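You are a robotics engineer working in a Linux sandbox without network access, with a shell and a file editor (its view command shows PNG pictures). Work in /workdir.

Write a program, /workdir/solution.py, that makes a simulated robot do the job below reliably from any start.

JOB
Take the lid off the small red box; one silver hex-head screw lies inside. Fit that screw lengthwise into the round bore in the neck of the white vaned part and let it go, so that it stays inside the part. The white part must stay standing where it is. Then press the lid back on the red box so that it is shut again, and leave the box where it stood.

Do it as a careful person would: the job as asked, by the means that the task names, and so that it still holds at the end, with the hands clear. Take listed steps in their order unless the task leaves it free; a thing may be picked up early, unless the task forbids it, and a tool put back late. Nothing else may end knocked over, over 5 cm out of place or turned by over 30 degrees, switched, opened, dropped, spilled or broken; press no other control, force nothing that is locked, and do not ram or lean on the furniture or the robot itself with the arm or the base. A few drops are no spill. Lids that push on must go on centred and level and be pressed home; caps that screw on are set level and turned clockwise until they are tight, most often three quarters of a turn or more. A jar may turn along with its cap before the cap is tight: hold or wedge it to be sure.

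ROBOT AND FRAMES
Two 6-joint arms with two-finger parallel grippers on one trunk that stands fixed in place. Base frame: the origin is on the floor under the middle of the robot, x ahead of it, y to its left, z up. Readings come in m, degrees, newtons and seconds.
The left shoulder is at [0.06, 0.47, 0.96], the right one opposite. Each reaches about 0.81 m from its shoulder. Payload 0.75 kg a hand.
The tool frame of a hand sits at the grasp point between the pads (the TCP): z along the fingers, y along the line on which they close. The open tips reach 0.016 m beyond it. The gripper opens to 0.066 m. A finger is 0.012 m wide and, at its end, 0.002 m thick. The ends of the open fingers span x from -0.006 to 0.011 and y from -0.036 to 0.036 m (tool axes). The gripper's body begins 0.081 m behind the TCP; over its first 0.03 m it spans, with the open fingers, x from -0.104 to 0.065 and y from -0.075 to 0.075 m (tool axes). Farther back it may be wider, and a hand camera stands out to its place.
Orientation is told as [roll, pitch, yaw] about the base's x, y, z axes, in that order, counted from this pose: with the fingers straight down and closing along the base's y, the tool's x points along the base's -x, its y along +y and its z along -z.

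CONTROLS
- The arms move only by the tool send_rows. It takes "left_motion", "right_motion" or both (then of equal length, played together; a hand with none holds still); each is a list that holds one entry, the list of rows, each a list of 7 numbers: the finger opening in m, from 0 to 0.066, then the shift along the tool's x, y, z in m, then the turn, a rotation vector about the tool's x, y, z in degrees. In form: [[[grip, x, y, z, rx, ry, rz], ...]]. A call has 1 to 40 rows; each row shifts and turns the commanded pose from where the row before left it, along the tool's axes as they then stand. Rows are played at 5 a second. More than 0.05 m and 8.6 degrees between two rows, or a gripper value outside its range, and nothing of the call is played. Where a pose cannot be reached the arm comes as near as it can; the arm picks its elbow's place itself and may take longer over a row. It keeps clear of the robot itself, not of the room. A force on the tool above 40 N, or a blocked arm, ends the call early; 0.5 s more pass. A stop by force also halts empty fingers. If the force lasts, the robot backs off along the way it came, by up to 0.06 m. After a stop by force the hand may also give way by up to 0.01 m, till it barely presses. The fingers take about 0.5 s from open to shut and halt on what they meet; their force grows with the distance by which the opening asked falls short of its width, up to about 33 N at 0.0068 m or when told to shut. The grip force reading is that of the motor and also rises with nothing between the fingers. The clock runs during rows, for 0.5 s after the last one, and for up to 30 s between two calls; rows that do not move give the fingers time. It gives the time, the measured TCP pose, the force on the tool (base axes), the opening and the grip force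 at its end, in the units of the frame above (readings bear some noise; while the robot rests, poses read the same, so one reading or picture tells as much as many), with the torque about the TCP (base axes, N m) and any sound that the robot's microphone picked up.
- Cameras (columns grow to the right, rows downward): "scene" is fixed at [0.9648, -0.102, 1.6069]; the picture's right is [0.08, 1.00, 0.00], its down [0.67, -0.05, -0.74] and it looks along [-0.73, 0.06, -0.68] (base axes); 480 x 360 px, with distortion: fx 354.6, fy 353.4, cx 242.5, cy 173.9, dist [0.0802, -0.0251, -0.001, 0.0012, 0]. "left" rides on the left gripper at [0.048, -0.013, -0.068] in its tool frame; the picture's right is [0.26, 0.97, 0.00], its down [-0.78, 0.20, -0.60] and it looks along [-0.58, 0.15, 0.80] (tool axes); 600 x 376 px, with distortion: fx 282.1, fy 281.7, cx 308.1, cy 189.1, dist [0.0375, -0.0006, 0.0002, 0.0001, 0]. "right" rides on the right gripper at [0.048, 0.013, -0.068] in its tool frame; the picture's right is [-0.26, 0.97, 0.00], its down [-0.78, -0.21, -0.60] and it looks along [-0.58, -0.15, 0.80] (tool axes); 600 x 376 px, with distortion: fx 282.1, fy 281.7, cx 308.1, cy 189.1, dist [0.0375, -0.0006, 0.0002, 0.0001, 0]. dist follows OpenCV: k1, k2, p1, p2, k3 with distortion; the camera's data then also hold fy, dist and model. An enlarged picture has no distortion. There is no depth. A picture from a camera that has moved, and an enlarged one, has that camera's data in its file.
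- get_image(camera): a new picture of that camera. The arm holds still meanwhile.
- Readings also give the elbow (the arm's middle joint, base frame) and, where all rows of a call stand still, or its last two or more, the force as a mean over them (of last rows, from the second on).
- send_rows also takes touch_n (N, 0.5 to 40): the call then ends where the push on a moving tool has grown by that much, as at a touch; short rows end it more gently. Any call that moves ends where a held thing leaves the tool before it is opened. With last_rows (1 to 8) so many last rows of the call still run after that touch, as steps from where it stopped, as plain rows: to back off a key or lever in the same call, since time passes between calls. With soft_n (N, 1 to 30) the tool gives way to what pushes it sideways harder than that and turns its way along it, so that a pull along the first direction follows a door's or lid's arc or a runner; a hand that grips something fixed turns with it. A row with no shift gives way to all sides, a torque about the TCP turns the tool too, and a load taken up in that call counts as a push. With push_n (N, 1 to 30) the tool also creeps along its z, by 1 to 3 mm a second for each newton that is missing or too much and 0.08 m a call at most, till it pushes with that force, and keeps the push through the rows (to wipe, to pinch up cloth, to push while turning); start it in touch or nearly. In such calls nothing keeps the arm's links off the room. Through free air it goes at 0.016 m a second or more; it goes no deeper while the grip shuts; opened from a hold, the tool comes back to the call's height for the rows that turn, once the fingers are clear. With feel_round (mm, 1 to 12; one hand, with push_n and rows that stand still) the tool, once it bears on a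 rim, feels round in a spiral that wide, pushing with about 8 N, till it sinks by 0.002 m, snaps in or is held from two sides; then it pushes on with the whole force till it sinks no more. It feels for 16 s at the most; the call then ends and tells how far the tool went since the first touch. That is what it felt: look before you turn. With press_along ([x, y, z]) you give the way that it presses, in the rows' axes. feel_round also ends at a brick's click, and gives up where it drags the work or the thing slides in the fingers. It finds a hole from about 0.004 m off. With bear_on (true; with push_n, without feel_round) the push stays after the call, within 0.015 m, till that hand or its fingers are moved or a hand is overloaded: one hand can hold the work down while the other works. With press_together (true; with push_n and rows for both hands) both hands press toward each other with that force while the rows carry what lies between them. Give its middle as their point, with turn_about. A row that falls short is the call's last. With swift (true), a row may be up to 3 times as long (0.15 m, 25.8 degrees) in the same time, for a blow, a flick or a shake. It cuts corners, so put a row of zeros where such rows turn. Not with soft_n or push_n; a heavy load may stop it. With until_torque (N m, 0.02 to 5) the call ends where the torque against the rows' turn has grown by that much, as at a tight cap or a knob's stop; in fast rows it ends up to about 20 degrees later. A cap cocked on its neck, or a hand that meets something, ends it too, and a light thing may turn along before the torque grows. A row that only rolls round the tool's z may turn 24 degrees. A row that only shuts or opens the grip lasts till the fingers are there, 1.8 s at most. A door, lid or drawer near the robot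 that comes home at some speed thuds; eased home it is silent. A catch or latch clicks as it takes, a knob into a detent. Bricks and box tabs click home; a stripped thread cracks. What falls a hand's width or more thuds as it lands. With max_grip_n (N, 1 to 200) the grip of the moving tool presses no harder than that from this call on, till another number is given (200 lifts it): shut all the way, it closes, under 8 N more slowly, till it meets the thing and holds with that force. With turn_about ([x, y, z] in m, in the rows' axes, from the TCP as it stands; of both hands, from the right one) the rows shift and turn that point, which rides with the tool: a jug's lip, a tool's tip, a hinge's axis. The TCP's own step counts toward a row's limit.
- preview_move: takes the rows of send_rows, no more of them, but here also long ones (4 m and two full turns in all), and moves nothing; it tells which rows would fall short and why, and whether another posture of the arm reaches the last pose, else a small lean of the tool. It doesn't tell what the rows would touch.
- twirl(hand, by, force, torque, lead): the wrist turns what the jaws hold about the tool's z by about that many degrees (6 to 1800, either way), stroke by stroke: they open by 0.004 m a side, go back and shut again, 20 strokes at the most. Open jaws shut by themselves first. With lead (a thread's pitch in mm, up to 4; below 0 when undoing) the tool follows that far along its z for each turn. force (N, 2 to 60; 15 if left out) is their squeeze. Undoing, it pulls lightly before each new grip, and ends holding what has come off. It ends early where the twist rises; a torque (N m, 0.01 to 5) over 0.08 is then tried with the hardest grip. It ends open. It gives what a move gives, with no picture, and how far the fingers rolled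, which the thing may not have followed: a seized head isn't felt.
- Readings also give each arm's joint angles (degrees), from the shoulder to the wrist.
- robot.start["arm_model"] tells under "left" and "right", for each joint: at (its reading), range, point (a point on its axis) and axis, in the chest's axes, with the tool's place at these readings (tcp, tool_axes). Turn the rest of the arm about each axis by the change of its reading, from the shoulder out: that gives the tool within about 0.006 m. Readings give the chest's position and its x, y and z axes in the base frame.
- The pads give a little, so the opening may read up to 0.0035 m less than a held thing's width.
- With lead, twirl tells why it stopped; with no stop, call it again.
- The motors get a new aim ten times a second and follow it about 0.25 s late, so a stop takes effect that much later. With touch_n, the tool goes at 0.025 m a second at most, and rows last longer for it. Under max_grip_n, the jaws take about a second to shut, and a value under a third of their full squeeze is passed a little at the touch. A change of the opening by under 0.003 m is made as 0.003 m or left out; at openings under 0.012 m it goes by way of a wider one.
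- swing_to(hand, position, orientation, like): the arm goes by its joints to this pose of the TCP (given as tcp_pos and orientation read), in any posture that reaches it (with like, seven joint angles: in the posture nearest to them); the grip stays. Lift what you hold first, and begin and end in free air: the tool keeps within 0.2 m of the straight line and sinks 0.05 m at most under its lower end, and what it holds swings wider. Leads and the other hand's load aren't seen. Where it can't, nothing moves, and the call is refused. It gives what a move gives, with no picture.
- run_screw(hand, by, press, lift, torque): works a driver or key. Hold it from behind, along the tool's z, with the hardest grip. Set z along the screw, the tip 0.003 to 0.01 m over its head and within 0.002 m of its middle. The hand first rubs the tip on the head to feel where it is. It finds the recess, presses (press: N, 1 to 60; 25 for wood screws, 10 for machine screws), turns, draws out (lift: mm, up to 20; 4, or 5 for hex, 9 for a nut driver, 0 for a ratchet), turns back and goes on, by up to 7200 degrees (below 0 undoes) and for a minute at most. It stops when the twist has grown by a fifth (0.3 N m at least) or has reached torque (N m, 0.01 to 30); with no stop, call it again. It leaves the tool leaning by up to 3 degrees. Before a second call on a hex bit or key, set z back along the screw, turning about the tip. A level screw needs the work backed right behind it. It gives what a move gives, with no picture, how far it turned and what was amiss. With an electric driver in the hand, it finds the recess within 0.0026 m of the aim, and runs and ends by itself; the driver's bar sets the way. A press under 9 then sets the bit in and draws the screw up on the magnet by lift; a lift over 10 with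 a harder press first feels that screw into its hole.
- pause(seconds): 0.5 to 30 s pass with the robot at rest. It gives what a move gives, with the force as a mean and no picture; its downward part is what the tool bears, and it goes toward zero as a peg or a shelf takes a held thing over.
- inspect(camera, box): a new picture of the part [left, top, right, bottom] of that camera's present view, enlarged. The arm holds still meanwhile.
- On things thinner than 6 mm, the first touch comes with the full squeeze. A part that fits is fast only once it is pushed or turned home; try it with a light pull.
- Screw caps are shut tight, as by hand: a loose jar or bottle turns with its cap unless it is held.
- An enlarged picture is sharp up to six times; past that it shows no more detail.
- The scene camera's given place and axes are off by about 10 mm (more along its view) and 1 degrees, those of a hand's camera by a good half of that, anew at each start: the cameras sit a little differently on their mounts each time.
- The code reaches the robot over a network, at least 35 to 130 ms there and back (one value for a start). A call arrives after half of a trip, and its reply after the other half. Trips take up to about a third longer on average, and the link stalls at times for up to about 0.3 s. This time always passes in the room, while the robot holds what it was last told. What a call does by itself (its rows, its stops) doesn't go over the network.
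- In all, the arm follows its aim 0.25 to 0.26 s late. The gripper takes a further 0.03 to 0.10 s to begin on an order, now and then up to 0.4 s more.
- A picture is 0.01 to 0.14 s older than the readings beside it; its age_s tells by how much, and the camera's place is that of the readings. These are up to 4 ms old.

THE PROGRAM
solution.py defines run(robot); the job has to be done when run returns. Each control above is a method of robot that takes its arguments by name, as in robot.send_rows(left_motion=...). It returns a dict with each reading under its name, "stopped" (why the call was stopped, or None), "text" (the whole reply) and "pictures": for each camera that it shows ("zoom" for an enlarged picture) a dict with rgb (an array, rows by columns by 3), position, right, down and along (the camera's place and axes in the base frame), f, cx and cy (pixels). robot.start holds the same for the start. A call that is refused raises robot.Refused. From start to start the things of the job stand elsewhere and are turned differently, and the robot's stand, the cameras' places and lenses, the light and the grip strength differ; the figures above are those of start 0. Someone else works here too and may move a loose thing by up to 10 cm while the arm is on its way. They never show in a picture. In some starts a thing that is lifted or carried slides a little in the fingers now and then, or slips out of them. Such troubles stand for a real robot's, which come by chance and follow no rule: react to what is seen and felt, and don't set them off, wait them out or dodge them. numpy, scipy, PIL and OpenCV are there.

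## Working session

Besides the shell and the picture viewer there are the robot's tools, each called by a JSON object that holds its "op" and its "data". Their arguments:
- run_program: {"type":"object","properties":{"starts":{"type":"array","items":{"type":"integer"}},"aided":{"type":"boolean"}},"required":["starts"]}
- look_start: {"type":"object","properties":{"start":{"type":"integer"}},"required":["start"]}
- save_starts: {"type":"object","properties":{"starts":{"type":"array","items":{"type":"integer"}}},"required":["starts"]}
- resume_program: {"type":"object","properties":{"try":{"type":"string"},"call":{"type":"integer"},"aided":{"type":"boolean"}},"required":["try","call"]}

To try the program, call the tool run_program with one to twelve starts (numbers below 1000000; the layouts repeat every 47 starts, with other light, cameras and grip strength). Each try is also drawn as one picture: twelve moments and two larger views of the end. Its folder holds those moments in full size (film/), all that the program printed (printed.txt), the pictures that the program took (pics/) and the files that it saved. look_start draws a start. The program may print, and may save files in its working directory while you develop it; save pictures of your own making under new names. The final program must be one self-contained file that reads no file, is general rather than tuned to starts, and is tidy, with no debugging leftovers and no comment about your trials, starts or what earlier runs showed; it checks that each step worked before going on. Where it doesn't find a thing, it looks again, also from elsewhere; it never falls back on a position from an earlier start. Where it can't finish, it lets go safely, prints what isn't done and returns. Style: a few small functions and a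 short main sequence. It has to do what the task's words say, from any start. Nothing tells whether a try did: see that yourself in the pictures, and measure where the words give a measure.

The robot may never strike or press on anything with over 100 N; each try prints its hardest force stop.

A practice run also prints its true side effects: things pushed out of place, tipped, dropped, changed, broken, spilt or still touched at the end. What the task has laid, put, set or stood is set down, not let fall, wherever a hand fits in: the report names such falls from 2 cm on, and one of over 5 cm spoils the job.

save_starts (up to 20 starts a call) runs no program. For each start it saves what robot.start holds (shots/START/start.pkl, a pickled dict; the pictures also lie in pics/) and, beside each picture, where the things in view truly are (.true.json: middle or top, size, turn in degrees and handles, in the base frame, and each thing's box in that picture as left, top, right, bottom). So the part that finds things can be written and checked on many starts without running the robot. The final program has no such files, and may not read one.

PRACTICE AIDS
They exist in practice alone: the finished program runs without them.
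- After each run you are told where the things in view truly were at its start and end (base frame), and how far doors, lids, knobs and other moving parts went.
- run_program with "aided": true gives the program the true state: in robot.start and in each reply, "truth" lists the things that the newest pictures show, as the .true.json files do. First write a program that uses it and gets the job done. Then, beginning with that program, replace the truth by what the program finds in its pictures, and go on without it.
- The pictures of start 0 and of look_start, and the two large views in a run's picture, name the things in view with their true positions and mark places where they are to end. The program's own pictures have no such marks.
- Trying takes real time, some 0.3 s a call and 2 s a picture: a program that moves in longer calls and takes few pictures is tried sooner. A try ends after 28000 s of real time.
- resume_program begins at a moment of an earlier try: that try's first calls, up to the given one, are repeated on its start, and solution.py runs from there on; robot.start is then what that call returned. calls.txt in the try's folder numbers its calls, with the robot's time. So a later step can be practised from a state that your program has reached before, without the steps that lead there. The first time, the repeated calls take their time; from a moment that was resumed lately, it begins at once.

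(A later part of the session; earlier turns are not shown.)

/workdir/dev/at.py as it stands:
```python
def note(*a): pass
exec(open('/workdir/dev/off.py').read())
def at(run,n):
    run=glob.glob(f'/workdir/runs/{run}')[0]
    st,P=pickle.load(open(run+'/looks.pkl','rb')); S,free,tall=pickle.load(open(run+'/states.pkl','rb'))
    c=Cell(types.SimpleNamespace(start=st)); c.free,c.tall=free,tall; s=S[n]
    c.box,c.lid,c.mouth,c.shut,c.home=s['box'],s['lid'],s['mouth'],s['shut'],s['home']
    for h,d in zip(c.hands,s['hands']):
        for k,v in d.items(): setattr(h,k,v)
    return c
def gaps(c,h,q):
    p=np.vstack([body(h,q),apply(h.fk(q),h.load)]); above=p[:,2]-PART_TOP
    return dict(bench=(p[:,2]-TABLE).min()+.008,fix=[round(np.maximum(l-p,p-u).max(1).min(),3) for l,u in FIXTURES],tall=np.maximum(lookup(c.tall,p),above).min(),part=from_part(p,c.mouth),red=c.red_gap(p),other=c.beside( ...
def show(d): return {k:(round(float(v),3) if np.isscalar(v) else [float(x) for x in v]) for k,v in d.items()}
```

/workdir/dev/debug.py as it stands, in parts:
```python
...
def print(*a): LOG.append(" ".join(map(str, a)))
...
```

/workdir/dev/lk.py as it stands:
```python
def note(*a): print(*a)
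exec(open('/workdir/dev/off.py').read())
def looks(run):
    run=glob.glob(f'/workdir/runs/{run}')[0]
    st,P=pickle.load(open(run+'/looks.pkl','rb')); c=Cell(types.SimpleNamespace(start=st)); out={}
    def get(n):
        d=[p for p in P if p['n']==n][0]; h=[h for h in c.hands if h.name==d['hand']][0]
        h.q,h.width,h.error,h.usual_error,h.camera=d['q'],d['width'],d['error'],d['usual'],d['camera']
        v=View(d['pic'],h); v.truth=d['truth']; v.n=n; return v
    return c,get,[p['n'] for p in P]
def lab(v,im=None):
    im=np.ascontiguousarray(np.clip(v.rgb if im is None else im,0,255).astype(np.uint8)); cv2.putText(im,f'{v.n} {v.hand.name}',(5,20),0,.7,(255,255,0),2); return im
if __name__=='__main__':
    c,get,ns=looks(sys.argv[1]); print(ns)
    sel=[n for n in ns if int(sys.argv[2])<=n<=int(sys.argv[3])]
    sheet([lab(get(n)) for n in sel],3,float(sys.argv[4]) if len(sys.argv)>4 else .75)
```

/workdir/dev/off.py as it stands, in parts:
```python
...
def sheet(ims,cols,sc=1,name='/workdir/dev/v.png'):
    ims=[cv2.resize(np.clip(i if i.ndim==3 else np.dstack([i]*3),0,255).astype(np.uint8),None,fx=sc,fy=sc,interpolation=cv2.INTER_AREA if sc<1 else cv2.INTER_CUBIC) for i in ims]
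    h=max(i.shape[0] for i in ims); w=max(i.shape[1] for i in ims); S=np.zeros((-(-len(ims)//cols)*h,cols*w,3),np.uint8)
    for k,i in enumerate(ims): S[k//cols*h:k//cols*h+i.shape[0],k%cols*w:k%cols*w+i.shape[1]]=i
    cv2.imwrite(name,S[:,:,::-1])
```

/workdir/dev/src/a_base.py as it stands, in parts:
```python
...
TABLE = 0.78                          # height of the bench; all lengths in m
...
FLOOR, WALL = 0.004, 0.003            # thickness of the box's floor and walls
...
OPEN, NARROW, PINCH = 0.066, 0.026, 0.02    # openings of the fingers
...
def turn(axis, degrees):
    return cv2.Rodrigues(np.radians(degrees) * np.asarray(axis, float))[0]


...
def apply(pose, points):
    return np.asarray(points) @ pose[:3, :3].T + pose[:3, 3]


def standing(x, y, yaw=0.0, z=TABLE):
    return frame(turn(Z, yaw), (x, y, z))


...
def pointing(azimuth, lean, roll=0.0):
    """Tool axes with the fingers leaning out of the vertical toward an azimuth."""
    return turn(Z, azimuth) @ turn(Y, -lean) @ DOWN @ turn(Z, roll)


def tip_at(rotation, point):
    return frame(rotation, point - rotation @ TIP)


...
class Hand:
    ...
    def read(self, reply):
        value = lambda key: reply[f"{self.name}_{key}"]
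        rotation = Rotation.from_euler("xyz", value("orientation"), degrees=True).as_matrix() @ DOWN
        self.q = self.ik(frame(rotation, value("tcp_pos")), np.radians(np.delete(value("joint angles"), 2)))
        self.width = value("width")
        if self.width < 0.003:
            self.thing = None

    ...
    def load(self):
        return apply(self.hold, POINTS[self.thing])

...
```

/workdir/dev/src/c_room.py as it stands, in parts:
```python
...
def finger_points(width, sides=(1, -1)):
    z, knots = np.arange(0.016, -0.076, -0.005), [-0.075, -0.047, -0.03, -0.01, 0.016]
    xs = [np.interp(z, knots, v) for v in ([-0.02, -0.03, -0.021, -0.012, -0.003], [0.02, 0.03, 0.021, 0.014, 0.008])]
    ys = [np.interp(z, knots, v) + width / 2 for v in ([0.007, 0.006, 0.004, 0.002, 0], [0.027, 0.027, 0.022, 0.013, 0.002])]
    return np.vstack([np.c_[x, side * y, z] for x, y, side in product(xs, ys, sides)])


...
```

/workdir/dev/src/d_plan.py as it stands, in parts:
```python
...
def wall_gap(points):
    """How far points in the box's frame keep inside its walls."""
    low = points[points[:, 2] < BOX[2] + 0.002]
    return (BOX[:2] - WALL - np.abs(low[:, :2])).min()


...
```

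View /workdir/dev/v.png

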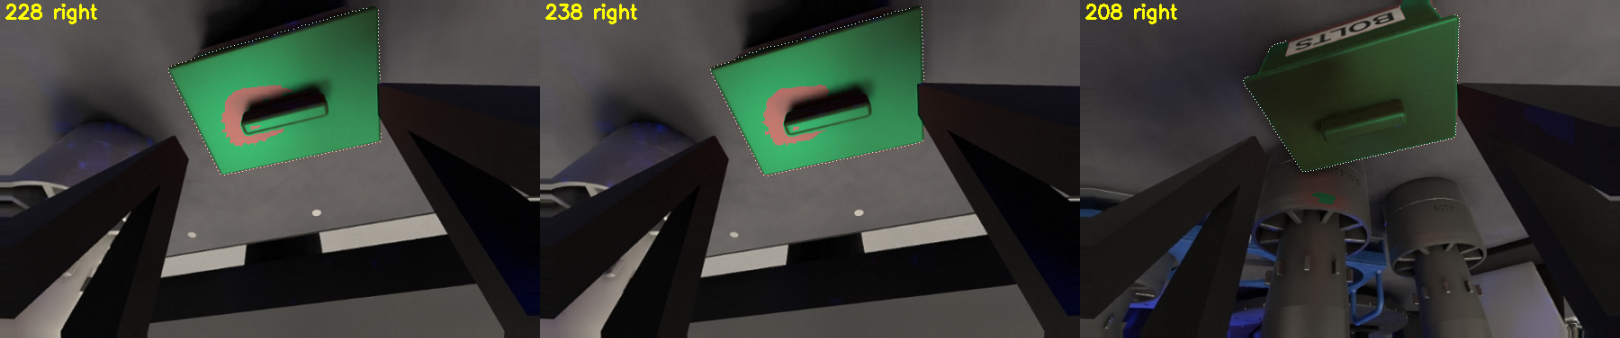

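```bash
cd /workdir && cat dev/off.py; cat dev/debug.py; cat > /tmp/a.py <<'E'
exec(open('/workdir/dev/lk.py').read().split("if __name__")[0])
c,get,ns=looks('128_start115'); print(ns)
ims=[]
for n in (149,170,191,214,237,153):
    v=get(n); im=lab(v); 
    print(n,v.truth)
    ims.append(im)
sheet(ims,2,1)
E
python3 /tmp/a.py
```

```text
import pickle,glob,sys,types,time
import numpy as np
np.set_printoptions(precision=2,suppress=True,linewidth=200)
for f in sorted(glob.glob('/workdir/dev/src/[a-s]_*.py')): exec(compile(open(f).read(),f,'exec'))
def load(run):
    st,D,LG=pickle.load(open(f'/workdir/runs/{run}/data.pkl','rb')); rb=types.SimpleNamespace(start=st)
    H={n:Hand(n,st,None) for n in('left','right')}; V=[]
    for d in D:
        h=H[d['hand']]; h.q=d['q']; h.width=d['width']; v=View(d['pic'],h); v.tag=d['tag']; v.truth={}
        for t in d['truth']: v.truth.setdefault(t['name'],[]).append(np.array(t['centre']))
        V.append(v)
    return H,V,LG
RUNS=[f'021_start{s}' for s in(0,1,3,5,10,17,21,27,33,42,43)]
def sheet(ims,cols,sc=1,name='/workdir/dev/v.png'):
    ims=[cv2.resize(np.clip(i if i.ndim==3 else np.dstack([i]*3),0,255).astype(np.uint8),None,fx=sc,fy=sc,interpolation=cv2.INTER_AREA if sc<1 else cv2.INTER_CUBIC) for i in ims]
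    h=max(i.shape[0] for i in ims); w=max(i.shape[1] for i in ims); S=np.zeros((-(-len(ims)//cols)*h,cols*w,3),np.uint8)
    for k,i in enumerate(ims): S[k//cols*h:k//cols*h+i.shape[0],k%cols*w:k%cols*w+i.shape[1]]=i
    cv2.imwrite(name,S[:,:,::-1])


import time, pickle
np.set_printoptions(precision=1, suppress=True, linewidth=220)
class Watch:
    def __init__(s, robot):
        s.robot, s.start, s.Refused, s.truth, s.t, s.n, s.pics = robot, robot.start, robot.Refused, {}, 0, 0, []
        s.states = {}; s.take(robot.start)
    def take(s, r):
        s.t = r.get("time_s", s.t)
        for k in s.truth: s.truth[k]["old"] = "~"
        for t in r.get("truth", []) or []: s.truth[t["name"]] = dict(t, old="")
        for l in r["text"].splitlines():
            if not l.startswith(("left_", "right_", "chest", "time_s", "truth", "arm_model")) and s.n and "picture" not in l and "joints allow" not in l and "so far" not in l and l != "taken": print("   TEXT", s.n, l[:260])
    def __getattr__(s, k):
        def f(**a):
            before = cell_state(); r = getattr(s.robot, k)(**a); s.n += 1; s.take(r); s.states[s.n] = dict(before, call=k, force=[r.get(h + "_contact_force") for h in ("left", "right")], truth={k: dict(v) for k, v in s.truth.items()}); return r
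        return f
def watch(robot):
    global W
    W = Watch(robot); return W
import builtins
LOG = []
def print(*a): LOG.append(" ".join(map(str, a)))
def note(*a): print("%3d" % W.n, *a)
_init = Cell.__init__
def _keep(self, robot):
    global CELL_; _init(self, robot); CELL_ = self
Cell.__init__ = _keep
def cell_state():
    c = CELL_
    return dict(box=c.box, lid=c.lid, mouth=c.mouth, shut=c.shut, home=c.home, hands=[dict(q=h.q, error=h.error, usual_error=h.usual_error, camera=h.camera, thing=h.thing, hold=h.hold, width=h.width, grip=h.grip) for h in c.hands])
def state():
    out = []
    for k, n in (("parts box", "B"), ("parts box lid", "L"), ("boxed bolt", "S"), ("calibration master", "W")):
        t = W.truth.get(k)
        if t: out.append("%s%s(%.1f %.1f %.1f y%d t%d)" % (n, t["old"], *(np.array(t["centre"]) * 1e3), t["yaw"], t["tilt"]))
    return " ".join(out)
def off_truth(name, pose):
    t = W.truth.get({"box": "parts box", "lid": "parts box lid"}[name])
    return t and ("off", (pose[:2, 3] - t["centre"][:2]) * 1e3)
def snapshot(cell, hand=None):
    if W.truth: W.get_image(camera=hand.name if hand else "scene")
_look = Hand.look
def _logged(self):
    p = self.call("get_image", camera=self.name)["pictures"][self.name]
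    W.pics.append(dict(n=W.n, hand=self.name, pic=p, q=self.q, width=self.width, error=self.error, usual=self.usual_error, camera=self.camera, truth={k: dict(v) for k, v in W.truth.items()}))
    return View(p, self)
Hand.look = _logged
_run = run
def run(robot):
    t = time.process_time()
    try: _run(robot)
    finally:
        print("cpu", round(time.process_time() - t), "sim", W.t, "calls", W.n)
        pickle.dump((dict(robot.start), W.pics), open("looks.pkl", "wb"))
        pickle.dump((W.states, CELL_.free, CELL_.tall), open("states.pkl", "wb"))
        open("log.txt", "w").write("\n".join(LOG) + "\n")
        builtins.print("\n".join(l[:110] for l in LOG if not l.lstrip()[:1].isdigit() and "TEXT" not in l), "|", state())
def true_offset(box):
    b, l = W.truth.get("parts box"), W.truth.get("parts box lid")
    return b and l and ("true", (box[:3, :3].T @ (np.array(l["centre"]) - b["centre"]))[:2] * 1e3, l["yaw"] - b["yaw"], l["tilt"])
[4, 6, 8, 11, 13, 15, 18, 20, 23, 26, 28, 32, 34, 37, 40, 43, 46, 63, 71, 85, 108, 111, 129, 132, 149, 153, 170, 174, 191, 195, 214, 218, 237, 241, 260, 262, 272, 282, 285, 300]
149 {'parts box': {'name': 'parts box', 'centre': [0.383, -0.054, 0.802], 'size': [0.11, 0.075, 0.045], 'yaw': -87.0, 'tilt': 0, 'foot_top_z': [0.78, 0.825], 'old': ''}, 'calibration master': {'name': 'calibration master', 'centre': [0.477, 0.222, 0.86], 'size': [0.1, 0.1, 0.16], 'yaw': 85.0, 'tilt': 0, 'foot_top_z': [0.78, 0.94], 'old': ''}, 'data plug': {'name': 'data plug', 'centre': [0.55, 0.276, 1.226], 'size': [0.014, 0.014, 0.06], 'yaw': -120.0, 'tilt': 89, 'foot_top_z': [1.218, 1.235], 'old': ''}, 'trigger plug': {'name': 'trigger plug', 'centre': [0.559, 0.281, 1.268], 'size': [0.013, 0.013, 0.064], 'yaw': -120.0, 'tilt': 89, 'foot_top_z': [1.26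, 1.277], 'old': ''}, 'green data cable': {'name': 'green data cable', 'centre': [0.554, 0.341, 1.241], 'corners': [[0.611, 0.385, 1.274], [0.611, 0.385, 1.274], [0.51, 0.306, 1.228], [0.524, 0.291, 1.227]], 'top_z': 1.274, 'old': ''}, 'grey trigger cable': {'name': 'grey trigger cable', 'centre': [0.554, 0.332, 1.27], 'corners': [[0.6, 0.366, 1.287], [0.6, 0.366, 1.287], [0.518, 0.306, 1.269], [0.532, 0.297, 1.269]], 'top_z': 1.287, 'old': ''}, 'parts box lid': {'name': 'parts box lid', 'centre': [0.382, -0.211, 0.79], 'size': [0.114, 0.079, 0.02], 'yaw': -90.0, 'tilt': 0, 'foot_top_z': [0.78, 0.8], 'old': ''}, 'wing nut': {'name': 'wing nut', 'centre': [0.35, 0.3, 0.79], 'size': [0.038, 0.012, 0.019], 'yaw': -90.0, 'tilt': 0, 'foot_top_z': [0.78, 0.799], 'old': ''}, 'swirler casting': {'name': 'swirler casting', 'centre': [0.57, 0.005, 0.86], 'size': [0.1, 0.1, 0.16], 'yaw': -170.0, 'tilt': 0, 'foot_top_z': [0.78, 0.94], 'old': ''}, 'scanner box': {'name': 'scanner box', 'centre': [0.705, 0.291, 1.23], 'size': [0.246, 0.29, 0.326], 'yaw': -120.0, 'tilt': 9, 'foot_top_z': [1.047, 1.414], 'old': '~'}, 'black scanner lead': {'name': 'black scanner lead', 'centre': [0.662, 0.497, 0.937], 'corners': [[0.828, 0.555, 0.863], [0.828, 0.651, 0.907], [0.538, 0.573, 0.79], [0.515, 0.4, 1.195]], 'top_z': 1.263, 'old': '~'}, 'blue component rack': {'name': 'blue component rack', 'centre': [0.735, -0.185, 0.83], 'size': [0.38, 0.132, 0.1], 'yaw': -90.0, 'tilt': 0, 'foot_top_z': [0.78, 0.88], 'handles': [[0.735, 0.001, 0.875], [0.735, -0.371, 0.875]], 'old': ''}, 'boxed bolt': {'name': 'boxed bolt', 'centre': [0.376, -0.017, 0.791], 'size': [0.058, 0.02, 0.017], 'yaw': 164.0, 'tilt': 60, 'foot_top_z': [0.777, 0.806], 'old': ''}}
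170 {'parts box': {'name': 'parts box', 'centre': [0.383, -0.051, 0.802], 'size': [0.11, 0.075, 0.045], 'yaw': -87.0, 'tilt': 0, 'foot_top_z': [0.78, 0.825], 'old': ''}, 'calibration master': {'name': 'calibration master', 'centre': [0.477, 0.222, 0.86], 'size': [0.1, 0.1, 0.16], 'yaw': 85.0, 'tilt': 0, 'foot_top_z': [0.78, 0.94], 'old': ''}, 'data plug': {'name': 'data plug', 'centre': [0.55, 0.276, 1.226], 'size': [0.014, 0.014, 0.06], 'yaw': -120.0, 'tilt': 89, 'foot_top_z': [1.218, 1.235], 'old': ''}, 'trigger plug': {'name': 'trigger plug', 'centre': [0.559, 0.281, 1.268], 'size': [0.013, 0.013, 0.064], 'yaw': -120.0, 'tilt': 89, 'foot_top_z': [1.26, 1.277], 'old': ''}, 'green data cable': {'name': 'green data cable', 'centre': [0.554, 0.341, 1.241], 'corners': [[0.611, 0.385, 1.274], [0.611, 0.385, 1.274], [0.51, 0.306, 1.228], [0.524, 0.291, 1.227]], 'top_z': 1.274, 'old': ''}, 'grey trigger cable': {'name': 'grey trigger cable', 'centre': [0.554, 0.332, 1.27], 'corners': [[0.6, 0.366, 1.287], [0.6, 0.366, 1.287], [0.518, 0.306, 1.269], [0.532, 0.297, 1.269]], 'top_z': 1.287, 'old': ''}, 'parts box lid': {'name': 'parts box lid', 'centre': [0.382, -0.211, 0.79], 'size': [0.114, 0.079, 0.02], 'yaw': -90.0, 'tilt': 0, 'foot_top_z': [0.78, 0.8], 'old': ''}, 'wing nut': {'name': 'wing nut', 'centre': [0.35, 0.3, 0.79], 'size': [0.038, 0.012, 0.019], 'yaw': -90.0, 'tilt': 0, 'foot_top_z': [0.78, 0.799], 'old': ''}, 'swirler casting': {'name': 'swirler casting', 'centre': [0.56, -0.135, 0.86], 'size': [0.1, 0.1, 0.16], 'yaw': 170.0, 'tilt': 0, 'foot_top_z': [0.78, 0.94], 'old': ''}, 'scanner box': {'name': 'scanner box', 'centre': [0.705, 0.291, 1.23], 'size': [0.246, 0.29, 0.326], 'yaw': -120.0, 'tilt': 9, 'foot_top_z': [1.047, 1.414], 'old': '~'}, 'black scanner lead':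 {'name': 'black scanner lead', 'centre': [0.662, 0.497, 0.937], 'corners': [[0.828, 0.555, 0.863], [0.828, 0.651, 0.907], [0.538, 0.573, 0.79], [0.515, 0.4, 1.195]], 'top_z': 1.263, 'old': '~'}, 'blue component rack': {'name': 'blue component rack', 'centre': [0.735, -0.185, 0.83], 'size': [0.38, 0.132, 0.1], 'yaw': -90.0, 'tilt': 0, 'foot_top_z': [0.78, 0.88], 'handles': [[0.735, 0.001, 0.875], [0.735, -0.371, 0.875]], 'old': ''}, 'boxed bolt': {'name': 'boxed bolt', 'centre': [0.377, -0.011, 0.791], 'size': [0.058, 0.02, 0.017], 'yaw': 168.0, 'tilt': 60, 'foot_top_z': [0.777, 0.806], 'old': ''}}
191 {'parts box': {'name': 'parts box', 'centre': [0.382, -0.052, 0.802], 'size': [0.11, 0.075, 0.045], 'yaw': -88.0, 'tilt': 0, 'foot_top_z': [0.78, 0.825], 'old': ''}, 'calibration master': {'name': 'calibration master', 'centre': [0.477, 0.222, 0.86], 'size': [0.1, 0.1, 0.16], 'yaw': 85.0, 'tilt': 0, 'foot_top_z': [0.78, 0.94], 'old': ''}, 'data plug': {'name': 'data plug', 'centre': [0.55, 0.276, 1.226], 'size': [0.014, 0.014, 0.06], 'yaw': -120.0, 'tilt': 89, 'foot_top_z': [1.218, 1.235], 'old': ''}, 'trigger plug': {'name': 'trigger plug', 'centre': [0.559, 0.281, 1.268], 'size': [0.013, 0.013, 0.064], 'yaw': -120.0, 'tilt': 89, 'foot_top_z': [1.26, 1.277], 'old': ''}, 'green data cable': {'name': 'green data cable', 'centre': [0.554, 0.341, 1.241], 'corners': [[0.611, 0.385, 1.274], [0.611, 0.385, 1.274], [0.51, 0.306, 1.228], [0.524, 0.291, 1.227]], 'top_z': 1.274, 'old': ''}, 'grey trigger cable': {'name': 'grey trigger cable', 'centre': [0.554, 0.332, 1.27], 'corners': [[0.6, 0.366, 1.287], [0.6, 0.366, 1.287], [0.518, 0.306, 1.269], [0.532, 0.297, 1.269]], 'top_z': 1.287, 'old': ''}, 'parts box lid': {'name': 'parts box lid', 'centre': [0.382, -0.211, 0.79], 'size':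 [0.114, 0.079, 0.02], 'yaw': -90.0, 'tilt': 0, 'foot_top_z': [0.78, 0.8], 'old': ''}, 'wing nut': {'name': 'wing nut', 'centre': [0.35, 0.3, 0.79], 'size': [0.038, 0.012, 0.019], 'yaw': -90.0, 'tilt': 0, 'foot_top_z': [0.78, 0.799], 'old': ''}, 'swirler casting': {'name': 'swirler casting', 'centre': [0.56, -0.135, 0.86], 'size': [0.1, 0.1, 0.16], 'yaw': 170.0, 'tilt': 0, 'foot_top_z': [0.78, 0.94], 'old': ''}, 'scanner box': {'name': 'scanner box', 'centre': [0.705, 0.291, 1.23], 'size': [0.246, 0.29, 0.326], 'yaw': -120.0, 'tilt': 9, 'foot_top_z': [1.047, 1.414], 'old': '~'}, 'black scanner lead': {'name': 'black scanner lead', 'centre': [0.662, 0.497, 0.937], 'corners': [[0.828, 0.555, 0.863], [0.828, 0.651, 0.907], [0.538, 0.573, 0.79], [0.515, 0.4, 1.195]], 'top_z': 1.263, 'old': '~'}, 'blue component rack': {'name': 'blue component rack', 'centre': [0.735, -0.185, 0.83], 'size': [0.38, 0.132, 0.1], 'yaw': -90.0, 'tilt': 0, 'foot_top_z': [0.78, 0.88], 'handles': [[0.735, 0.001, 0.875], [0.735, -0.371, 0.875]], 'old': ''}, 'boxed bolt': {'name': 'boxed bolt', 'centre': [0.376, -0.009, 0.791], 'size': [0.058, 0.02, 0.017], 'yaw': 167.0, 'tilt': 60, 'foot_top_z': [0.777, 0.806], 'old': ''}}
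214 {'parts box': {'name': 'parts box', 'centre': [0.385, -0.038, 0.802], 'size': [0.11, 0.075, 0.045], 'yaw': -89.0, 'tilt': 0, 'foot_top_z': [0.78, 0.825], 'old': ''}, 'calibration master': {'name': 'calibration master', 'centre': [0.477, 0.222, 0.86], 'size': [0.1, 0.1, 0.16], 'yaw': 85.0, 'tilt': 0, 'foot_top_z': [0.78, 0.94], 'old': ''}, 'data plug': {'name': 'data plug', 'centre': [0.55, 0.276, 1.226], 'size': [0.014, 0.014, 0.06], 'yaw': -120.0, 'tilt': 89, 'foot_top_z': [1.218, 1.235], 'old': ''}, 'trigger plug': {'name': 'trigger plug', 'centre': [0.559, 0.281, 1.268], 'size': [0.013, 0.013, 0.064], 'yaw': -120.0, 'tilt': 89, 'foot_top_z': [1.26, 1.277], 'old': ''}, 'green data cable': {'name': 'green data cable', 'centre': [0.554, 0.341, 1.241], 'corners': [[0.611, 0.385, 1.274], [0.611, 0.385, 1.274], [0.51, 0.306, 1.228], [0.524, 0.291, 1.227]], 'top_z': 1.274, 'old': ''}, 'grey trigger cable': {'name': 'grey trigger cable', 'centre': [0.554, 0.332, 1.27], 'corners': [[0.6, 0.366, 1.287], [0.6, 0.366, 1.287], [0.518, 0.306, 1.269], [0.532, 0.297, 1.269]], 'top_z': 1.287, 'old': ''}, 'parts box lid': {'name': 'parts box lid', 'centre': [0.382, -0.211, 0.79], 'size': [0.114, 0.079, 0.02], 'yaw': -90.0, 'tilt': 0, 'foot_top_z': [0.78, 0.8], 'old': ''}, 'wing nut': {'name': 'wing nut', 'centre': [0.35, 0.3, 0.79], 'size': [0.038, 0.012, 0.019], 'yaw': -90.0, 'tilt': 0, 'foot_top_z': [0.78, 0.799], 'old': ''}, 'swirler casting': {'name': 'swirler casting', 'centre': [0.56, -0.135, 0.86], 'size': [0.1, 0.1, 0.16], 'yaw': 170.0, 'tilt': 0, 'foot_top_z': [0.78, 0.94], 'old': ''}, 'scanner box': {'name': 'scanner box', 'centre': [0.705, 0.291, 1.23], 'size': [0.246, 0.29, 0.326], 'yaw': -120.0, 'tilt': 9, 'foot_top_z': [1.047, 1.414], 'old': '~'}, 'black scanner lead':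 {'name': 'black scanner lead', 'centre': [0.662, 0.497, 0.937], 'corners': [[0.828, 0.555, 0.863], [0.828, 0.651, 0.907], [0.538, 0.573, 0.79], [0.515, 0.4, 1.195]], 'top_z': 1.263, 'old': '~'}, 'blue component rack': {'name': 'blue component rack', 'centre': [0.735, -0.185, 0.83], 'size': [0.38, 0.132, 0.1], 'yaw': -90.0, 'tilt': 0, 'foot_top_z': [0.78, 0.88], 'handles': [[0.735, 0.001, 0.875], [0.735, -0.371, 0.875]], 'old': ''}, 'boxed bolt': {'name': 'boxed bolt', 'centre': [0.38, 0.007, 0.791], 'size': [0.058, 0.02, 0.017], 'yaw': 172.0, 'tilt': 60, 'foot_top_z': [0.777, 0.806], 'old': ''}}
237 {'parts box': {'name': 'parts box', 'centre': [0.389, -0.021, 0.802], 'size': [0.11, 0.075, 0.045], 'yaw': -87.0, 'tilt': 0, 'foot_top_z': [0.78, 0.825], 'old': ''}, 'calibration master': {'name': 'calibration master', 'centre': [0.477, 0.222, 0.86], 'size': [0.1, 0.1, 0.16], 'yaw': 85.0, 'tilt': 0, 'foot_top_z': [0.78, 0.94], 'old': ''}, 'data plug': {'name': 'data plug', 'centre': [0.55, 0.276, 1.226], 'size': [0.014, 0.014, 0.06], 'yaw': -120.0, 'tilt': 89, 'foot_top_z': [1.218, 1.235], 'old': ''}, 'trigger plug': {'name': 'trigger plug', 'centre': [0.559, 0.281, 1.268], 'size': [0.013, 0.013, 0.064], 'yaw': -120.0, 'tilt': 89, 'foot_top_z': [1.26, 1.277], 'old': '~'}, 'green data cable': {'name': 'green data cable', 'centre': [0.554, 0.341, 1.241], 'corners': [[0.611, 0.385, 1.274], [0.611, 0.385, 1.274], [0.51, 0.306, 1.228], [0.524, 0.291, 1.227]], 'top_z': 1.274, 'old': '~'}, 'grey trigger cable': {'name': 'grey trigger cable', 'centre': [0.554, 0.332, 1.27], 'corners': [[0.6, 0.366, 1.287], [0.6, 0.366, 1.287], [0.518, 0.306, 1.269], [0.532, 0.297, 1.269]], 'top_z': 1.287, 'old': '~'}, 'parts box lid': {'name': 'parts box lid', 'centre': [0.382, -0.211, 0.79], 'size':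 [0.114, 0.079, 0.02], 'yaw': -90.0, 'tilt': 0, 'foot_top_z': [0.78, 0.8], 'old': ''}, 'wing nut': {'name': 'wing nut', 'centre': [0.35, 0.3, 0.79], 'size': [0.038, 0.012, 0.019], 'yaw': -90.0, 'tilt': 0, 'foot_top_z': [0.78, 0.799], 'old': ''}, 'swirler casting': {'name': 'swirler casting', 'centre': [0.56, -0.135, 0.86], 'size': [0.1, 0.1, 0.16], 'yaw': 170.0, 'tilt': 0, 'foot_top_z': [0.78, 0.94], 'old': ''}, 'scanner box': {'name': 'scanner box', 'centre': [0.705, 0.291, 1.23], 'size': [0.246, 0.29, 0.326], 'yaw': -120.0, 'tilt': 9, 'foot_top_z': [1.047, 1.414], 'old': '~'}, 'black scanner lead': {'name': 'black scanner lead', 'centre': [0.662, 0.497, 0.937], 'corners': [[0.828, 0.555, 0.863], [0.828, 0.651, 0.907], [0.538, 0.573, 0.79], [0.515, 0.4, 1.195]], 'top_z': 1.263, 'old': '~'}, 'blue component rack': {'name': 'blue component rack', 'centre': [0.735, -0.185, 0.83], 'size': [0.38, 0.132, 0.1], 'yaw': -90.0, 'tilt': 0, 'foot_top_z': [0.78, 0.88], 'handles': [[0.735, 0.001, 0.875], [0.735, -0.371, 0.875]], 'old': '~'}, 'boxed bolt': {'name': 'boxed bolt', 'centre': [0.381, 0.022, 0.791], 'size': [0.058, 0.02, 0.017], 'yaw': 179.0, 'tilt': 60, 'foot_top_z': [0.777, 0.806], 'old': ''}}
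153 {'parts box': {'name': 'parts box', 'centre': [0.383, -0.054, 0.802], 'size': [0.11, 0.075, 0.045], 'yaw': -87.0, 'tilt': 0, 'foot_top_z': [0.78, 0.825], 'old': ''}, 'calibration master': {'name': 'calibration master', 'centre': [0.477, 0.222, 0.86], 'size': [0.1, 0.1, 0.16], 'yaw': 85.0, 'tilt': 0, 'foot_top_z': [0.78, 0.94], 'old': ''}, 'data plug': {'name': 'data plug', 'centre': [0.55, 0.276, 1.226], 'size': [0.014, 0.014, 0.06], 'yaw': -120.0, 'tilt': 89, 'foot_top_z': [1.218, 1.235], 'old': ''}, 'trigger plug': {'name': 'trigger plug', 'centre': [0.559, 0.281, 1.268], 'size': [0.013, 0.013, 0.064], 'yaw': -120.0, 'tilt': 89, 'foot_top_z': [1.26, 1.277], 'old': ''}, 'green data cable': {'name': 'green data cable', 'centre': [0.554, 0.341, 1.241], 'corners': [[0.611, 0.385, 1.274], [0.611, 0.385, 1.274], [0.51, 0.306, 1.228], [0.524, 0.291, 1.227]], 'top_z': 1.274, 'old': ''}, 'grey trigger cable': {'name': 'grey trigger cable', 'centre': [0.554, 0.332, 1.27], 'corners': [[0.6, 0.366, 1.287], [0.6, 0.366, 1.287], [0.518, 0.306, 1.269], [0.532, 0.297, 1.269]], 'top_z': 1.287, 'old': ''}, 'parts box lid': {'name': 'parts box lid', 'centre': [0.382, -0.211, 0.79], 'size': [0.114, 0.079, 0.02], 'yaw': -90.0, 'tilt': 0, 'foot_top_z': [0.78, 0.8], 'old': ''}, 'wing nut': {'name': 'wing nut', 'centre': [0.35, 0.3, 0.79], 'size': [0.038, 0.012, 0.019], 'yaw': -90.0, 'tilt': 0, 'foot_top_z': [0.78, 0.799], 'old': ''}, 'swirler casting': {'name': 'swirler casting', 'centre': [0.57, 0.005, 0.86], 'size': [0.1, 0.1, 0.16], 'yaw': -170.0, 'tilt': 0, 'foot_top_z': [0.78, 0.94], 'old': ''}, 'scanner box': {'name': 'scanner box', 'centre': [0.705, 0.291, 1.23], 'size': [0.246, 0.29, 0.326], 'yaw': -120.0, 'tilt': 9, 'foot_top_z': [1.047, 1.414], 'old': '~'}, 'black scanner lead':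 {'name': 'black scanner lead', 'centre': [0.662, 0.497, 0.937], 'corners': [[0.828, 0.555, 0.863], [0.828, 0.651, 0.907], [0.538, 0.573, 0.79], [0.515, 0.4, 1.195]], 'top_z': 1.263, 'old': '~'}, 'blue component rack': {'name': 'blue component rack', 'centre': [0.735, -0.185, 0.83], 'size': [0.38, 0.132, 0.1], 'yaw': -90.0, 'tilt': 0, 'foot_top_z': [0.78, 0.88], 'handles': [[0.735, 0.001, 0.875], [0.735, -0.371, 0.875]], 'old': ''}, 'boxed bolt': {'name': 'boxed bolt', 'centre': [0.376, -0.017, 0.791], 'size': [0.058, 0.02, 0.017], 'yaw': 164.0, 'tilt': 60, 'foot_top_z': [0.777, 0.806], 'old': ''}}
```

View /workdir/dev/v.png

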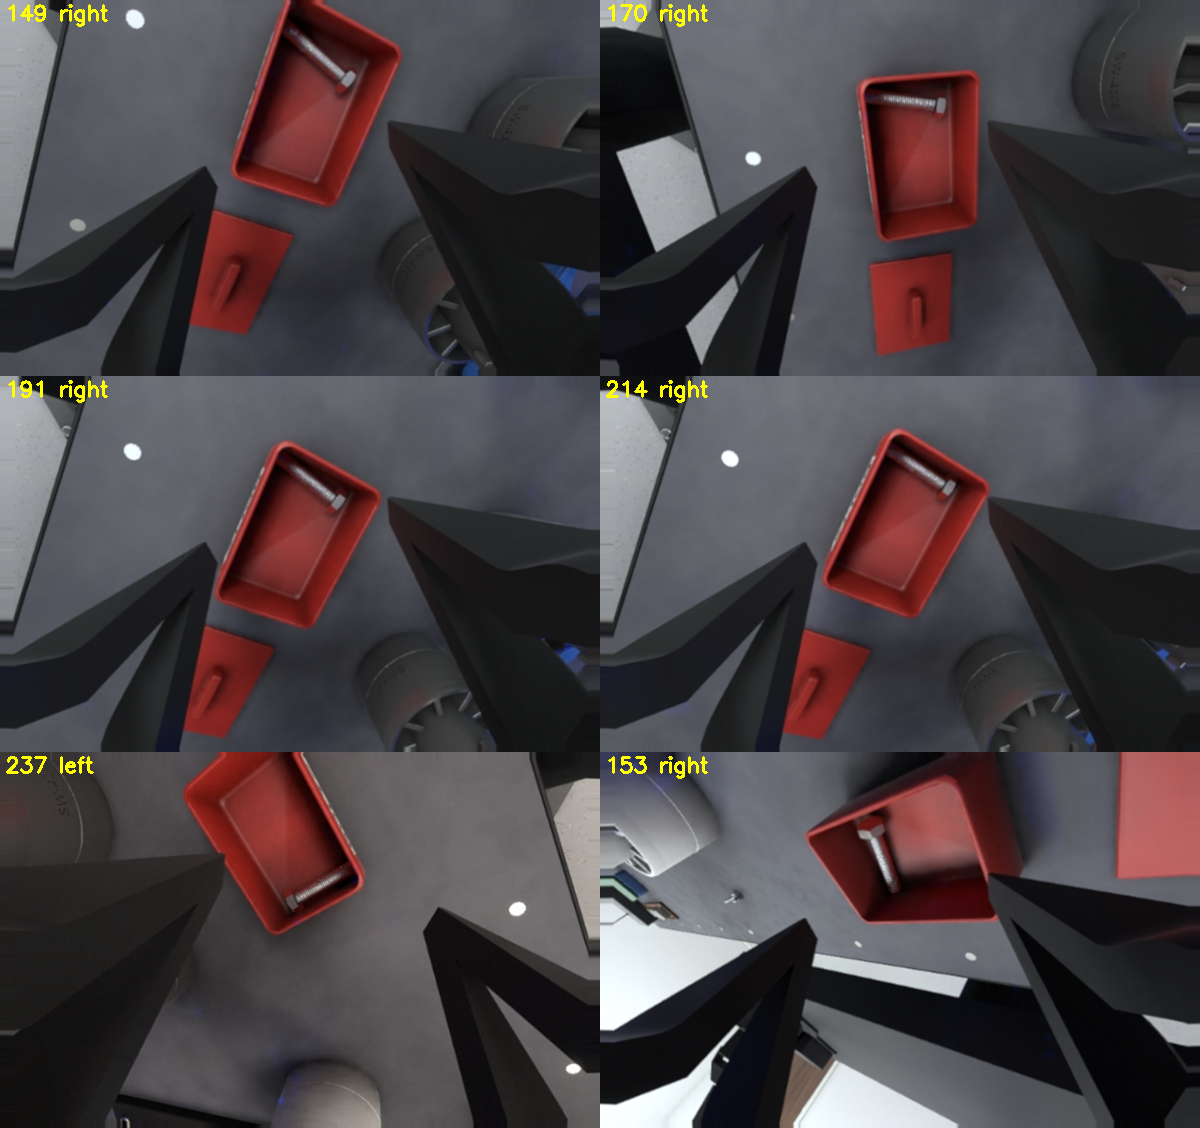

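```bash
cd /workdir && cat > /tmp/a.py <<'E'
exec(open('/workdir/dev/at.py').read())
S,_,_=pickle.load(open(glob.glob('/workdir/runs/128_start115/states.pkl')[0],'rb'))
for n0 in (195,218,241):
  for n in range(n0+1,n0+11):
    c=at('128_start115',n+1); h=c.hands[1]; t=S[n]['truth']; b=t['parts box']; s=t['boxed bolt']
    box=standing(*b['centre'][:2],b['yaw']+90)
    P=inv(box)@h.pose
    tips=apply(P,[[0.003,sg*h.width/2,0.016] for sg in (1,-1)])
    print(n,S[n]['call'],np.round(h.width*1e3),'z',P[:3,2],'tips',tips.ravel()*1e3,'gap',round(wall_gap(np.vstack([apply(P,finger_points(h.width)),[0,0,0]]))*1e3,1),'box',b['centre'][:2],'scr',apply(inv(box),s['centre'])*1e3,S[n]['force'][1])
  print()
E
python3 /tmp/a.py
```

```text
196 send_rows 20.0 z [ 0.13  0.73 -0.67] tips [  2.32 -60.94  73.72   4.41 -47.71  88.44] gap 34.5 box [0.382, -0.052] scr [-4.5  43.18 11.  ] [3.6, 1.0, 5.2]
197 send_rows 20.0 z [ 0.12  0.73 -0.67] tips [ 8.77 -0.75 40.38 10.95 12.48 55.08] gap 19.8 box [0.382, -0.052] scr [-4.5  43.18 11.  ] [-10.2, -10.3, 4.7]
198 send_rows 20.0 z [ 0.12  0.73 -0.67] tips [ 8.23  2.55 37.92 10.42 15.72 52.67] gap 20.1 box [0.382, -0.052] scr [-4.5  43.18 11.  ] [2.1, 0.0, 4.4]
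199 send_rows 20.0 z [ 0.12  0.72 -0.68] tips [ 5.53 -1.49 34.51  7.81 11.92 49.04] gap 11.5 box [0.382, -0.052] scr [-4.5  43.18 11.  ] [11.3, 11.6, -9.7]
200 send_rows 20.0 z [ 0.12  0.73 -0.68] tips [12.26 26.59  6.82 14.33 39.93 21.45] gap -4.2 box [0.384, -0.042] scr [-5.5  43.22 11.  ] [-9.0, -12.4, 7.4]
201 send_rows 20.0 z [ 0.13  0.74 -0.66] tips [12.75 26.32  7.76 14.85 39.37 22.64] gap -5.2 box [0.385, -0.039] scr [-5.5  43.22 11.  ] [5.5, 2.0, 6.6]
202 send_rows 20.0 z [ 0.11  0.73 -0.67] tips [10.93 26.13  6.46 12.68 39.12 20.9 ] gap -4.8 box [0.384, -0.04] scr [-5.25 43.1  11.  ] [12.1, 9.9, -6.3]
203 send_rows 20.0 z [ 0.11  0.73 -0.67] tips [10.97 27.14  6.62 12.65 40.39 21.38] gap -3.8 box [0.384, -0.041] scr [-4.23 44.08 11.  ] [-1.8, -3.5, 0.8]
204 send_rows 0.0 z [ 0.12  0.73 -0.67] tips [11.98 31.51 17.6  11.98 31.51 17.6 ] gap 4.8 box [0.385, -0.038] scr [-4.21 45.08 11.  ] [-3.4, -3.5, 1.6]
205 swing_to 0.0 z [ 0.12  0.73 -0.67] tips [12.08 31.61 17.6  12.08 31.61 17.6 ] gap 4.9 box [0.385, -0.038] scr [-4.21 45.08 11.  ] [-3.0, -2.5, 0.6]

219 send_rows 20.0 z [ 0.05  0.76 -0.65] tips [  7.27 -62.48  71.45   7.87 -49.35  86.79] gap 34.5 box [0.385, -0.038] scr [-4.21 45.08 11.  ] [1.3, -0.8, 3.4]
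220 send_rows 20.0 z [ 0.02  0.75 -0.66] tips [12.14  3.74 37.08 12.52 17.   52.32] gap 11.0 box [0.385, -0.038] scr [-4.21 45.08 11.  ] [-12.8, -11.7, 4.5]
221 send_rows 20.0 z [ 0.02  0.75 -0.66] tips [10.91  3.11 35.17 11.37 16.52 50.27] gap 10.6 box [0.385, -0.038] scr [-4.21 45.08 11.  ] [6.2, 3.6, -5.8]
222 send_rows 20.0 z [ 0.02  0.75 -0.66] tips [11.59  3.83 36.48 11.92 17.17 51.65] gap 9.9 box [0.385, -0.038] scr [-4.21 45.08 11.  ] [12.7, 13.1, -8.3]
223 send_rows 20.0 z [ 0.07  0.75 -0.65] tips [12.97 27.99  6.51 14.02 41.16 21.79] gap -6.9 box [0.388, -0.026] scr [-4.91 44.45 11.  ] [-11.7, -12.3, 7.4]
224 send_rows 20.0 z [ 0.06  0.75 -0.66] tips [12.69 27.68  5.81 13.65 40.58 20.67] gap -7.0 box [0.388, -0.025] scr [-5.69 44.36 11.  ] [7.7, 4.7, 5.1]
225 send_rows 20.0 z [ 0.03  0.75 -0.66] tips [10.18 28.06  5.42 10.74 41.11 20.43] gap -6.2 box [0.387, -0.025] scr [-5.46 44.22 11.  ] [3.4, 2.9, 4.4]
226 send_rows 20.0 z [ 0.03  0.75 -0.66] tips [ 9.04 28.11  5.5   9.48 41.21 20.61] gap -6.2 box [0.388, -0.025] scr [-5.46 44.22 11.  ] [0.0, 1.3, -0.7]
227 send_rows 0.0 z [ 0.05  0.76 -0.65] tips [10.73 33.33 17.17 10.73 33.33 17.17] gap 1.7 box [0.388, -0.023] scr [-4.69 44.31 11.  ] [-0.8, -1.2, 0.1]
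228 swing_to 0.0 z [ 0.05  0.76 -0.65] tips [10.73 33.33 17.07 10.73 33.33 17.07] gap 1.7 box [0.388, -0.023] scr [-4.69 44.31 11.  ] [-0.5, -0.8, 0.3]

242 send_rows 20.0 z [-0.    0.75 -0.66] tips [ -5.7  -64.11  70.74  -6.02 -50.85  85.97] gap 34.5 box [0.389, -0.021] scr [-5.74 43.36 11.  ] [-2.7, -2.0, 3.9]
243 send_rows 20.0 z [-0.02  0.75 -0.66] tips [ 7.28  1.92 37.35  6.96 15.3  52.47] gap 14.0 box [0.389, -0.021] scr [-5.74 43.36 11.  ] [-12.6, -11.8, 4.9]
244 send_rows 20.0 z [-0.02  0.75 -0.66] tips [ 7.73  3.99 38.14  7.34 17.32 53.31] gap 13.6 box [0.389, -0.021] scr [-5.74 43.36 11.  ] [-7.3, -8.1, 4.3]
245 send_rows 20.0 z [-0.02  0.75 -0.66] tips [ 7.64  3.03 37.37  7.27 16.34 52.56] gap 13.7 box [0.389, -0.021] scr [-5.74 43.36 11.  ] [13.7, 11.0, -8.0]
246 send_rows 20.0 z [-0.    0.75 -0.66] tips [ 7.58 29.42  5.96  7.41 42.67 21.21] gap -4.4 box [0.389, -0.011] scr [-6.05 42.53 11.  ] [-11.7, -12.5, 7.4]
247 send_rows 20.0 z [ 0.    0.75 -0.66] tips [ 7.32 28.65  4.95  7.36 42.   20.11] gap -4.8 box [0.388, -0.008] scr [-5.05 42.46 11.  ] [-13.7, -13.2, 6.5]
248 send_rows 20.0 z [-0.01  0.75 -0.66] tips [ 7.28 28.4   4.59  6.97 41.7  19.53] gap -5.2 box [0.388, -0.01] scr [-4.98 43.45 11.  ] [7.9, 10.2, -7.1]
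249 send_rows 20.0 z [-0.01  0.75 -0.66] tips [ 7.19 29.25  5.03  6.76 42.63 20.16] gap -4.5 box [0.389, -0.011] scr [-4.98 43.45 11.  ] [6.7, 6.2, -4.3]
250 send_rows 0.0 z [-0.01  0.75 -0.66] tips [ 7.17 33.7  12.98  7.17 33.7  12.98] gap 0.1 box [0.389, -0.009] scr [-4.98 43.45 11.  ] [5.3, 4.4, -3.4]
251 swing_to 0.0 z [-0.01  0.75 -0.66] tips [ 7.06 33.61 12.98  7.06 33.61 12.98] gap 0.2 box [0.389, -0.009] scr [-4.98 43.45 11.  ] [4.8, 4.5, -3.6]
```

```bash
cd /workdir && cat > /tmp/a.py <<'E'
def note(*a): pass
exec(open('/workdir/dev/off.py').read())
def grips(screw, box):
    ways = []
    centred = np.clip(np.degrees(np.arctan((inv(screw) @ box)[0, 3] / 0.05)), -28, 28)
    for along, lean, roll in product((-0.015, -0.008, 0, 0.008), (0, 8, -8, 16, -16, 24, -24), (0,)):
        for side in np.linspace(centred, 0, int(abs(centred) / 4) + 1):
            rotation = turn(Y, side) @ pointing(90, lean, roll)
            grip = tip_at(rotation, along * Y + (0.0085 + 0.002 * abs(side) / 20) * Z + 0.0075 * rotation[:, 2])
            g=[wall_gap(apply(inv(box) @ screw @ grip, finger_points(w))) for w in (PINCH,0.01)]
            tips=apply(grip,[[0.003,s*w/2,0.016] for w in (PINCH,0) for s in (1,-1)])
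            ways.append((min(g[0],.002)+2*min(g[1],0)-0.3*along-0.00002*abs(lean-8),along,lean,round(side),np.array(g)*1e3,tips[:3,[0,2]].ravel()*1e3))
    return sorted(ways,key=lambda w:-w[0])
box=standing(0,0)
for x,y,yaw in [(0,14,0),(12,14,0),(20,14,0),(26,14,0),(26,-20,0),(26,22,0),(27,-22,-4),(0,43,90),(4,43,90),(-4,43,90),(0,44,95),(0,36,76),(0,36,104),(12,25,45),(12,25,225),(12,25,-45),(12,25,135),(0,-22,0),(0,20,90)]:
    w=grips(standing(x/1e3,y/1e3,yaw,TABLE+FLOOR),box)
    print((x,y,yaw)); 
    for k in (0,3): print('    ',round(w[k][0]*1e3,1),*w[k][1:])
E
python3 /tmp/a.py
```

```text
(0, 14, 0)
     6.5 -0.015 8 0 [ 5.2 10.2] [-10.     1.07  10.     1.07   0.     1.07]
     6.2 -0.015 -8 0 [2.95 7.95] [-10.     1.07  10.     1.07  -0.     1.07]
(12, 14, 0)
     6.5 -0.015 8 -13 [2.09 6.95] [-7.99  0.29 11.46  4.96  1.73  2.63]
     4.6 -0.015 16 -13 [0.28 5.14] [-8.04  0.51 11.41  5.17  1.68  2.84]
(20, 14, 0)
     4.2 -0.015 0 -22 [-0.17  4.47] [-6.5   0.   12.07  7.43  2.79  3.72]
     2.1 -0.015 16 -22 [-2.25  2.4 ] [-6.61  0.27 11.96  7.7   2.68  3.99]
(26, 14, 0)
     -3.2 -0.015 0 -23 [-5.59 -0.99] [-6.29 -0.01 12.13  7.77  2.92  3.88]
     -4.8 -0.015 -8 -27 [-5.96 -1.52] [-5.45  0.04 12.3   9.27  3.43  4.66]
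(26, -20, 0)
     -4.8 -0.015 -8 -27 [-5.96 -1.52] [-5.45  0.04 12.3   9.27  3.43  4.66]
     -5.8 -0.015 -16 -27 [-6.24 -1.8 ] [-5.55  0.24 12.2   9.46  3.33  4.85]
(26, 22, 0)
     -3.2 -0.015 0 -23 [-5.59 -0.99] [-6.29 -0.01 12.13  7.77  2.92  3.88]
     -4.8 -0.015 -8 -27 [-5.96 -1.52] [-5.45  0.04 12.3   9.27  3.43  4.66]
(27, -22, -4)
     -5.7 -0.015 -8 -28 [-6.23 -1.83] [-5.34  0.05 12.32  9.44  3.49  4.74]
     -8.7 -0.015 -16 -28 [-7.16 -2.76] [-5.44  0.24 12.21  9.63  3.38  4.93]
(0, 43, 90)
     -3.4 -0.015 -8 -28 [-5.47 -1.06] [-5.34  0.05 12.32  9.44  3.49  4.74]
     -4.3 -0.008 0 -28 [-5.12 -0.7 ] [-5.31 -0.02 12.35  9.37  3.52  4.68]
(4, 43, 90)
     -3.4 -0.015 -8 -28 [-5.47 -1.06] [-5.34  0.05 12.32  9.44  3.49  4.74]
     -4.3 -0.008 0 -28 [-5.12 -0.7 ] [-5.31 -0.02 12.35  9.37  3.52  4.68]
(-4, 43, 90)
     -1.6 -0.015 0 -24 [-5.01 -0.45] [-6.08 -0.02 12.19  8.12  3.05  4.05]
     -3.7 -0.015 -8 -24 [-5.54 -1.15] [-6.11  0.05 12.16  8.18  3.02  4.12]
(0, 44, 95)
     -9.2 -0.015 -8 -24 [-7.48 -2.93] [-6.11  0.05 12.16  8.18  3.02  4.12]
     -9.6 -0.015 -8 -28 [-7.53 -3.14] [-5.34  0.05 12.32  9.44  3.49  4.74]
(0, 36, 76)
     6.3 -0.015 0 -28 [4.48 6.24] [-5.31 -0.02 12.35  9.37  3.52  4.68]
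     5.0 -0.015 8 -20 [ 1.06 -0.29] [-6.86  0.1  11.94  6.94  2.54  3.52]
(0, 36, 104)
     1.9 -0.015 -24 -28 [-1.95  2.34] [-5.61  0.56 12.05  9.95  3.22  5.25]
     1.8 -0.015 -16 -24 [-2.23  1.76] [-6.2   0.25 12.07  8.38  2.93  4.31]
(12, 25, 45)
     0.3 0 0 -14 [0.5 2. ] [-7.92  0.21 11.5   4.99  1.79  2.6 ]
     -1.7 -0.008 0 -18 [-3.54 -0.18] [-7.12  0.07 11.86  6.38  2.37  3.23]
(12, 25, 225)
     4.9 -0.015 -16 18 [0.9  1.66] [-11.77   6.66   7.21   0.34  -2.28   3.5 ]
     0.7 -0.008 -8 18 [-1.35  2.81] [-11.83   6.45   7.14   0.14  -2.35   3.29]
(12, 25, -45)
     5.3 -0.015 8 0 [0.84 4.38] [-10.     1.07  10.     1.07   0.     1.07]
     1.7 -0.008 16 5 [-0.51  3.01] [-10.61   2.75   9.3    0.93  -0.65   1.84]
(12, 25, 135)
     -3.5 0 -16 0 [-3.    0.54] [-10.     1.29  10.     1.29  -0.     1.29]
     -4.4 0.008 -8 0 [-1.65  1.89] [-10.     1.07  10.     1.07  -0.     1.07]
(0, -22, 0)
     6.2 -0.015 -8 0 [2.95 3.78] [-10.     1.07  10.     1.07  -0.     1.07]
     4.1 -0.008 8 0 [1.73 1.73] [-10.     1.07  10.     1.07   0.     1.07]
(0, 20, 90)
     6.3 -0.015 0 -4 [3.6 3.6] [-9.4   0.7  10.54  2.22  0.57  1.46]
     6.2 -0.015 0 -9 [1.85 1.85] [-8.75  0.44 11.02  3.47  1.14  1.96]
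```

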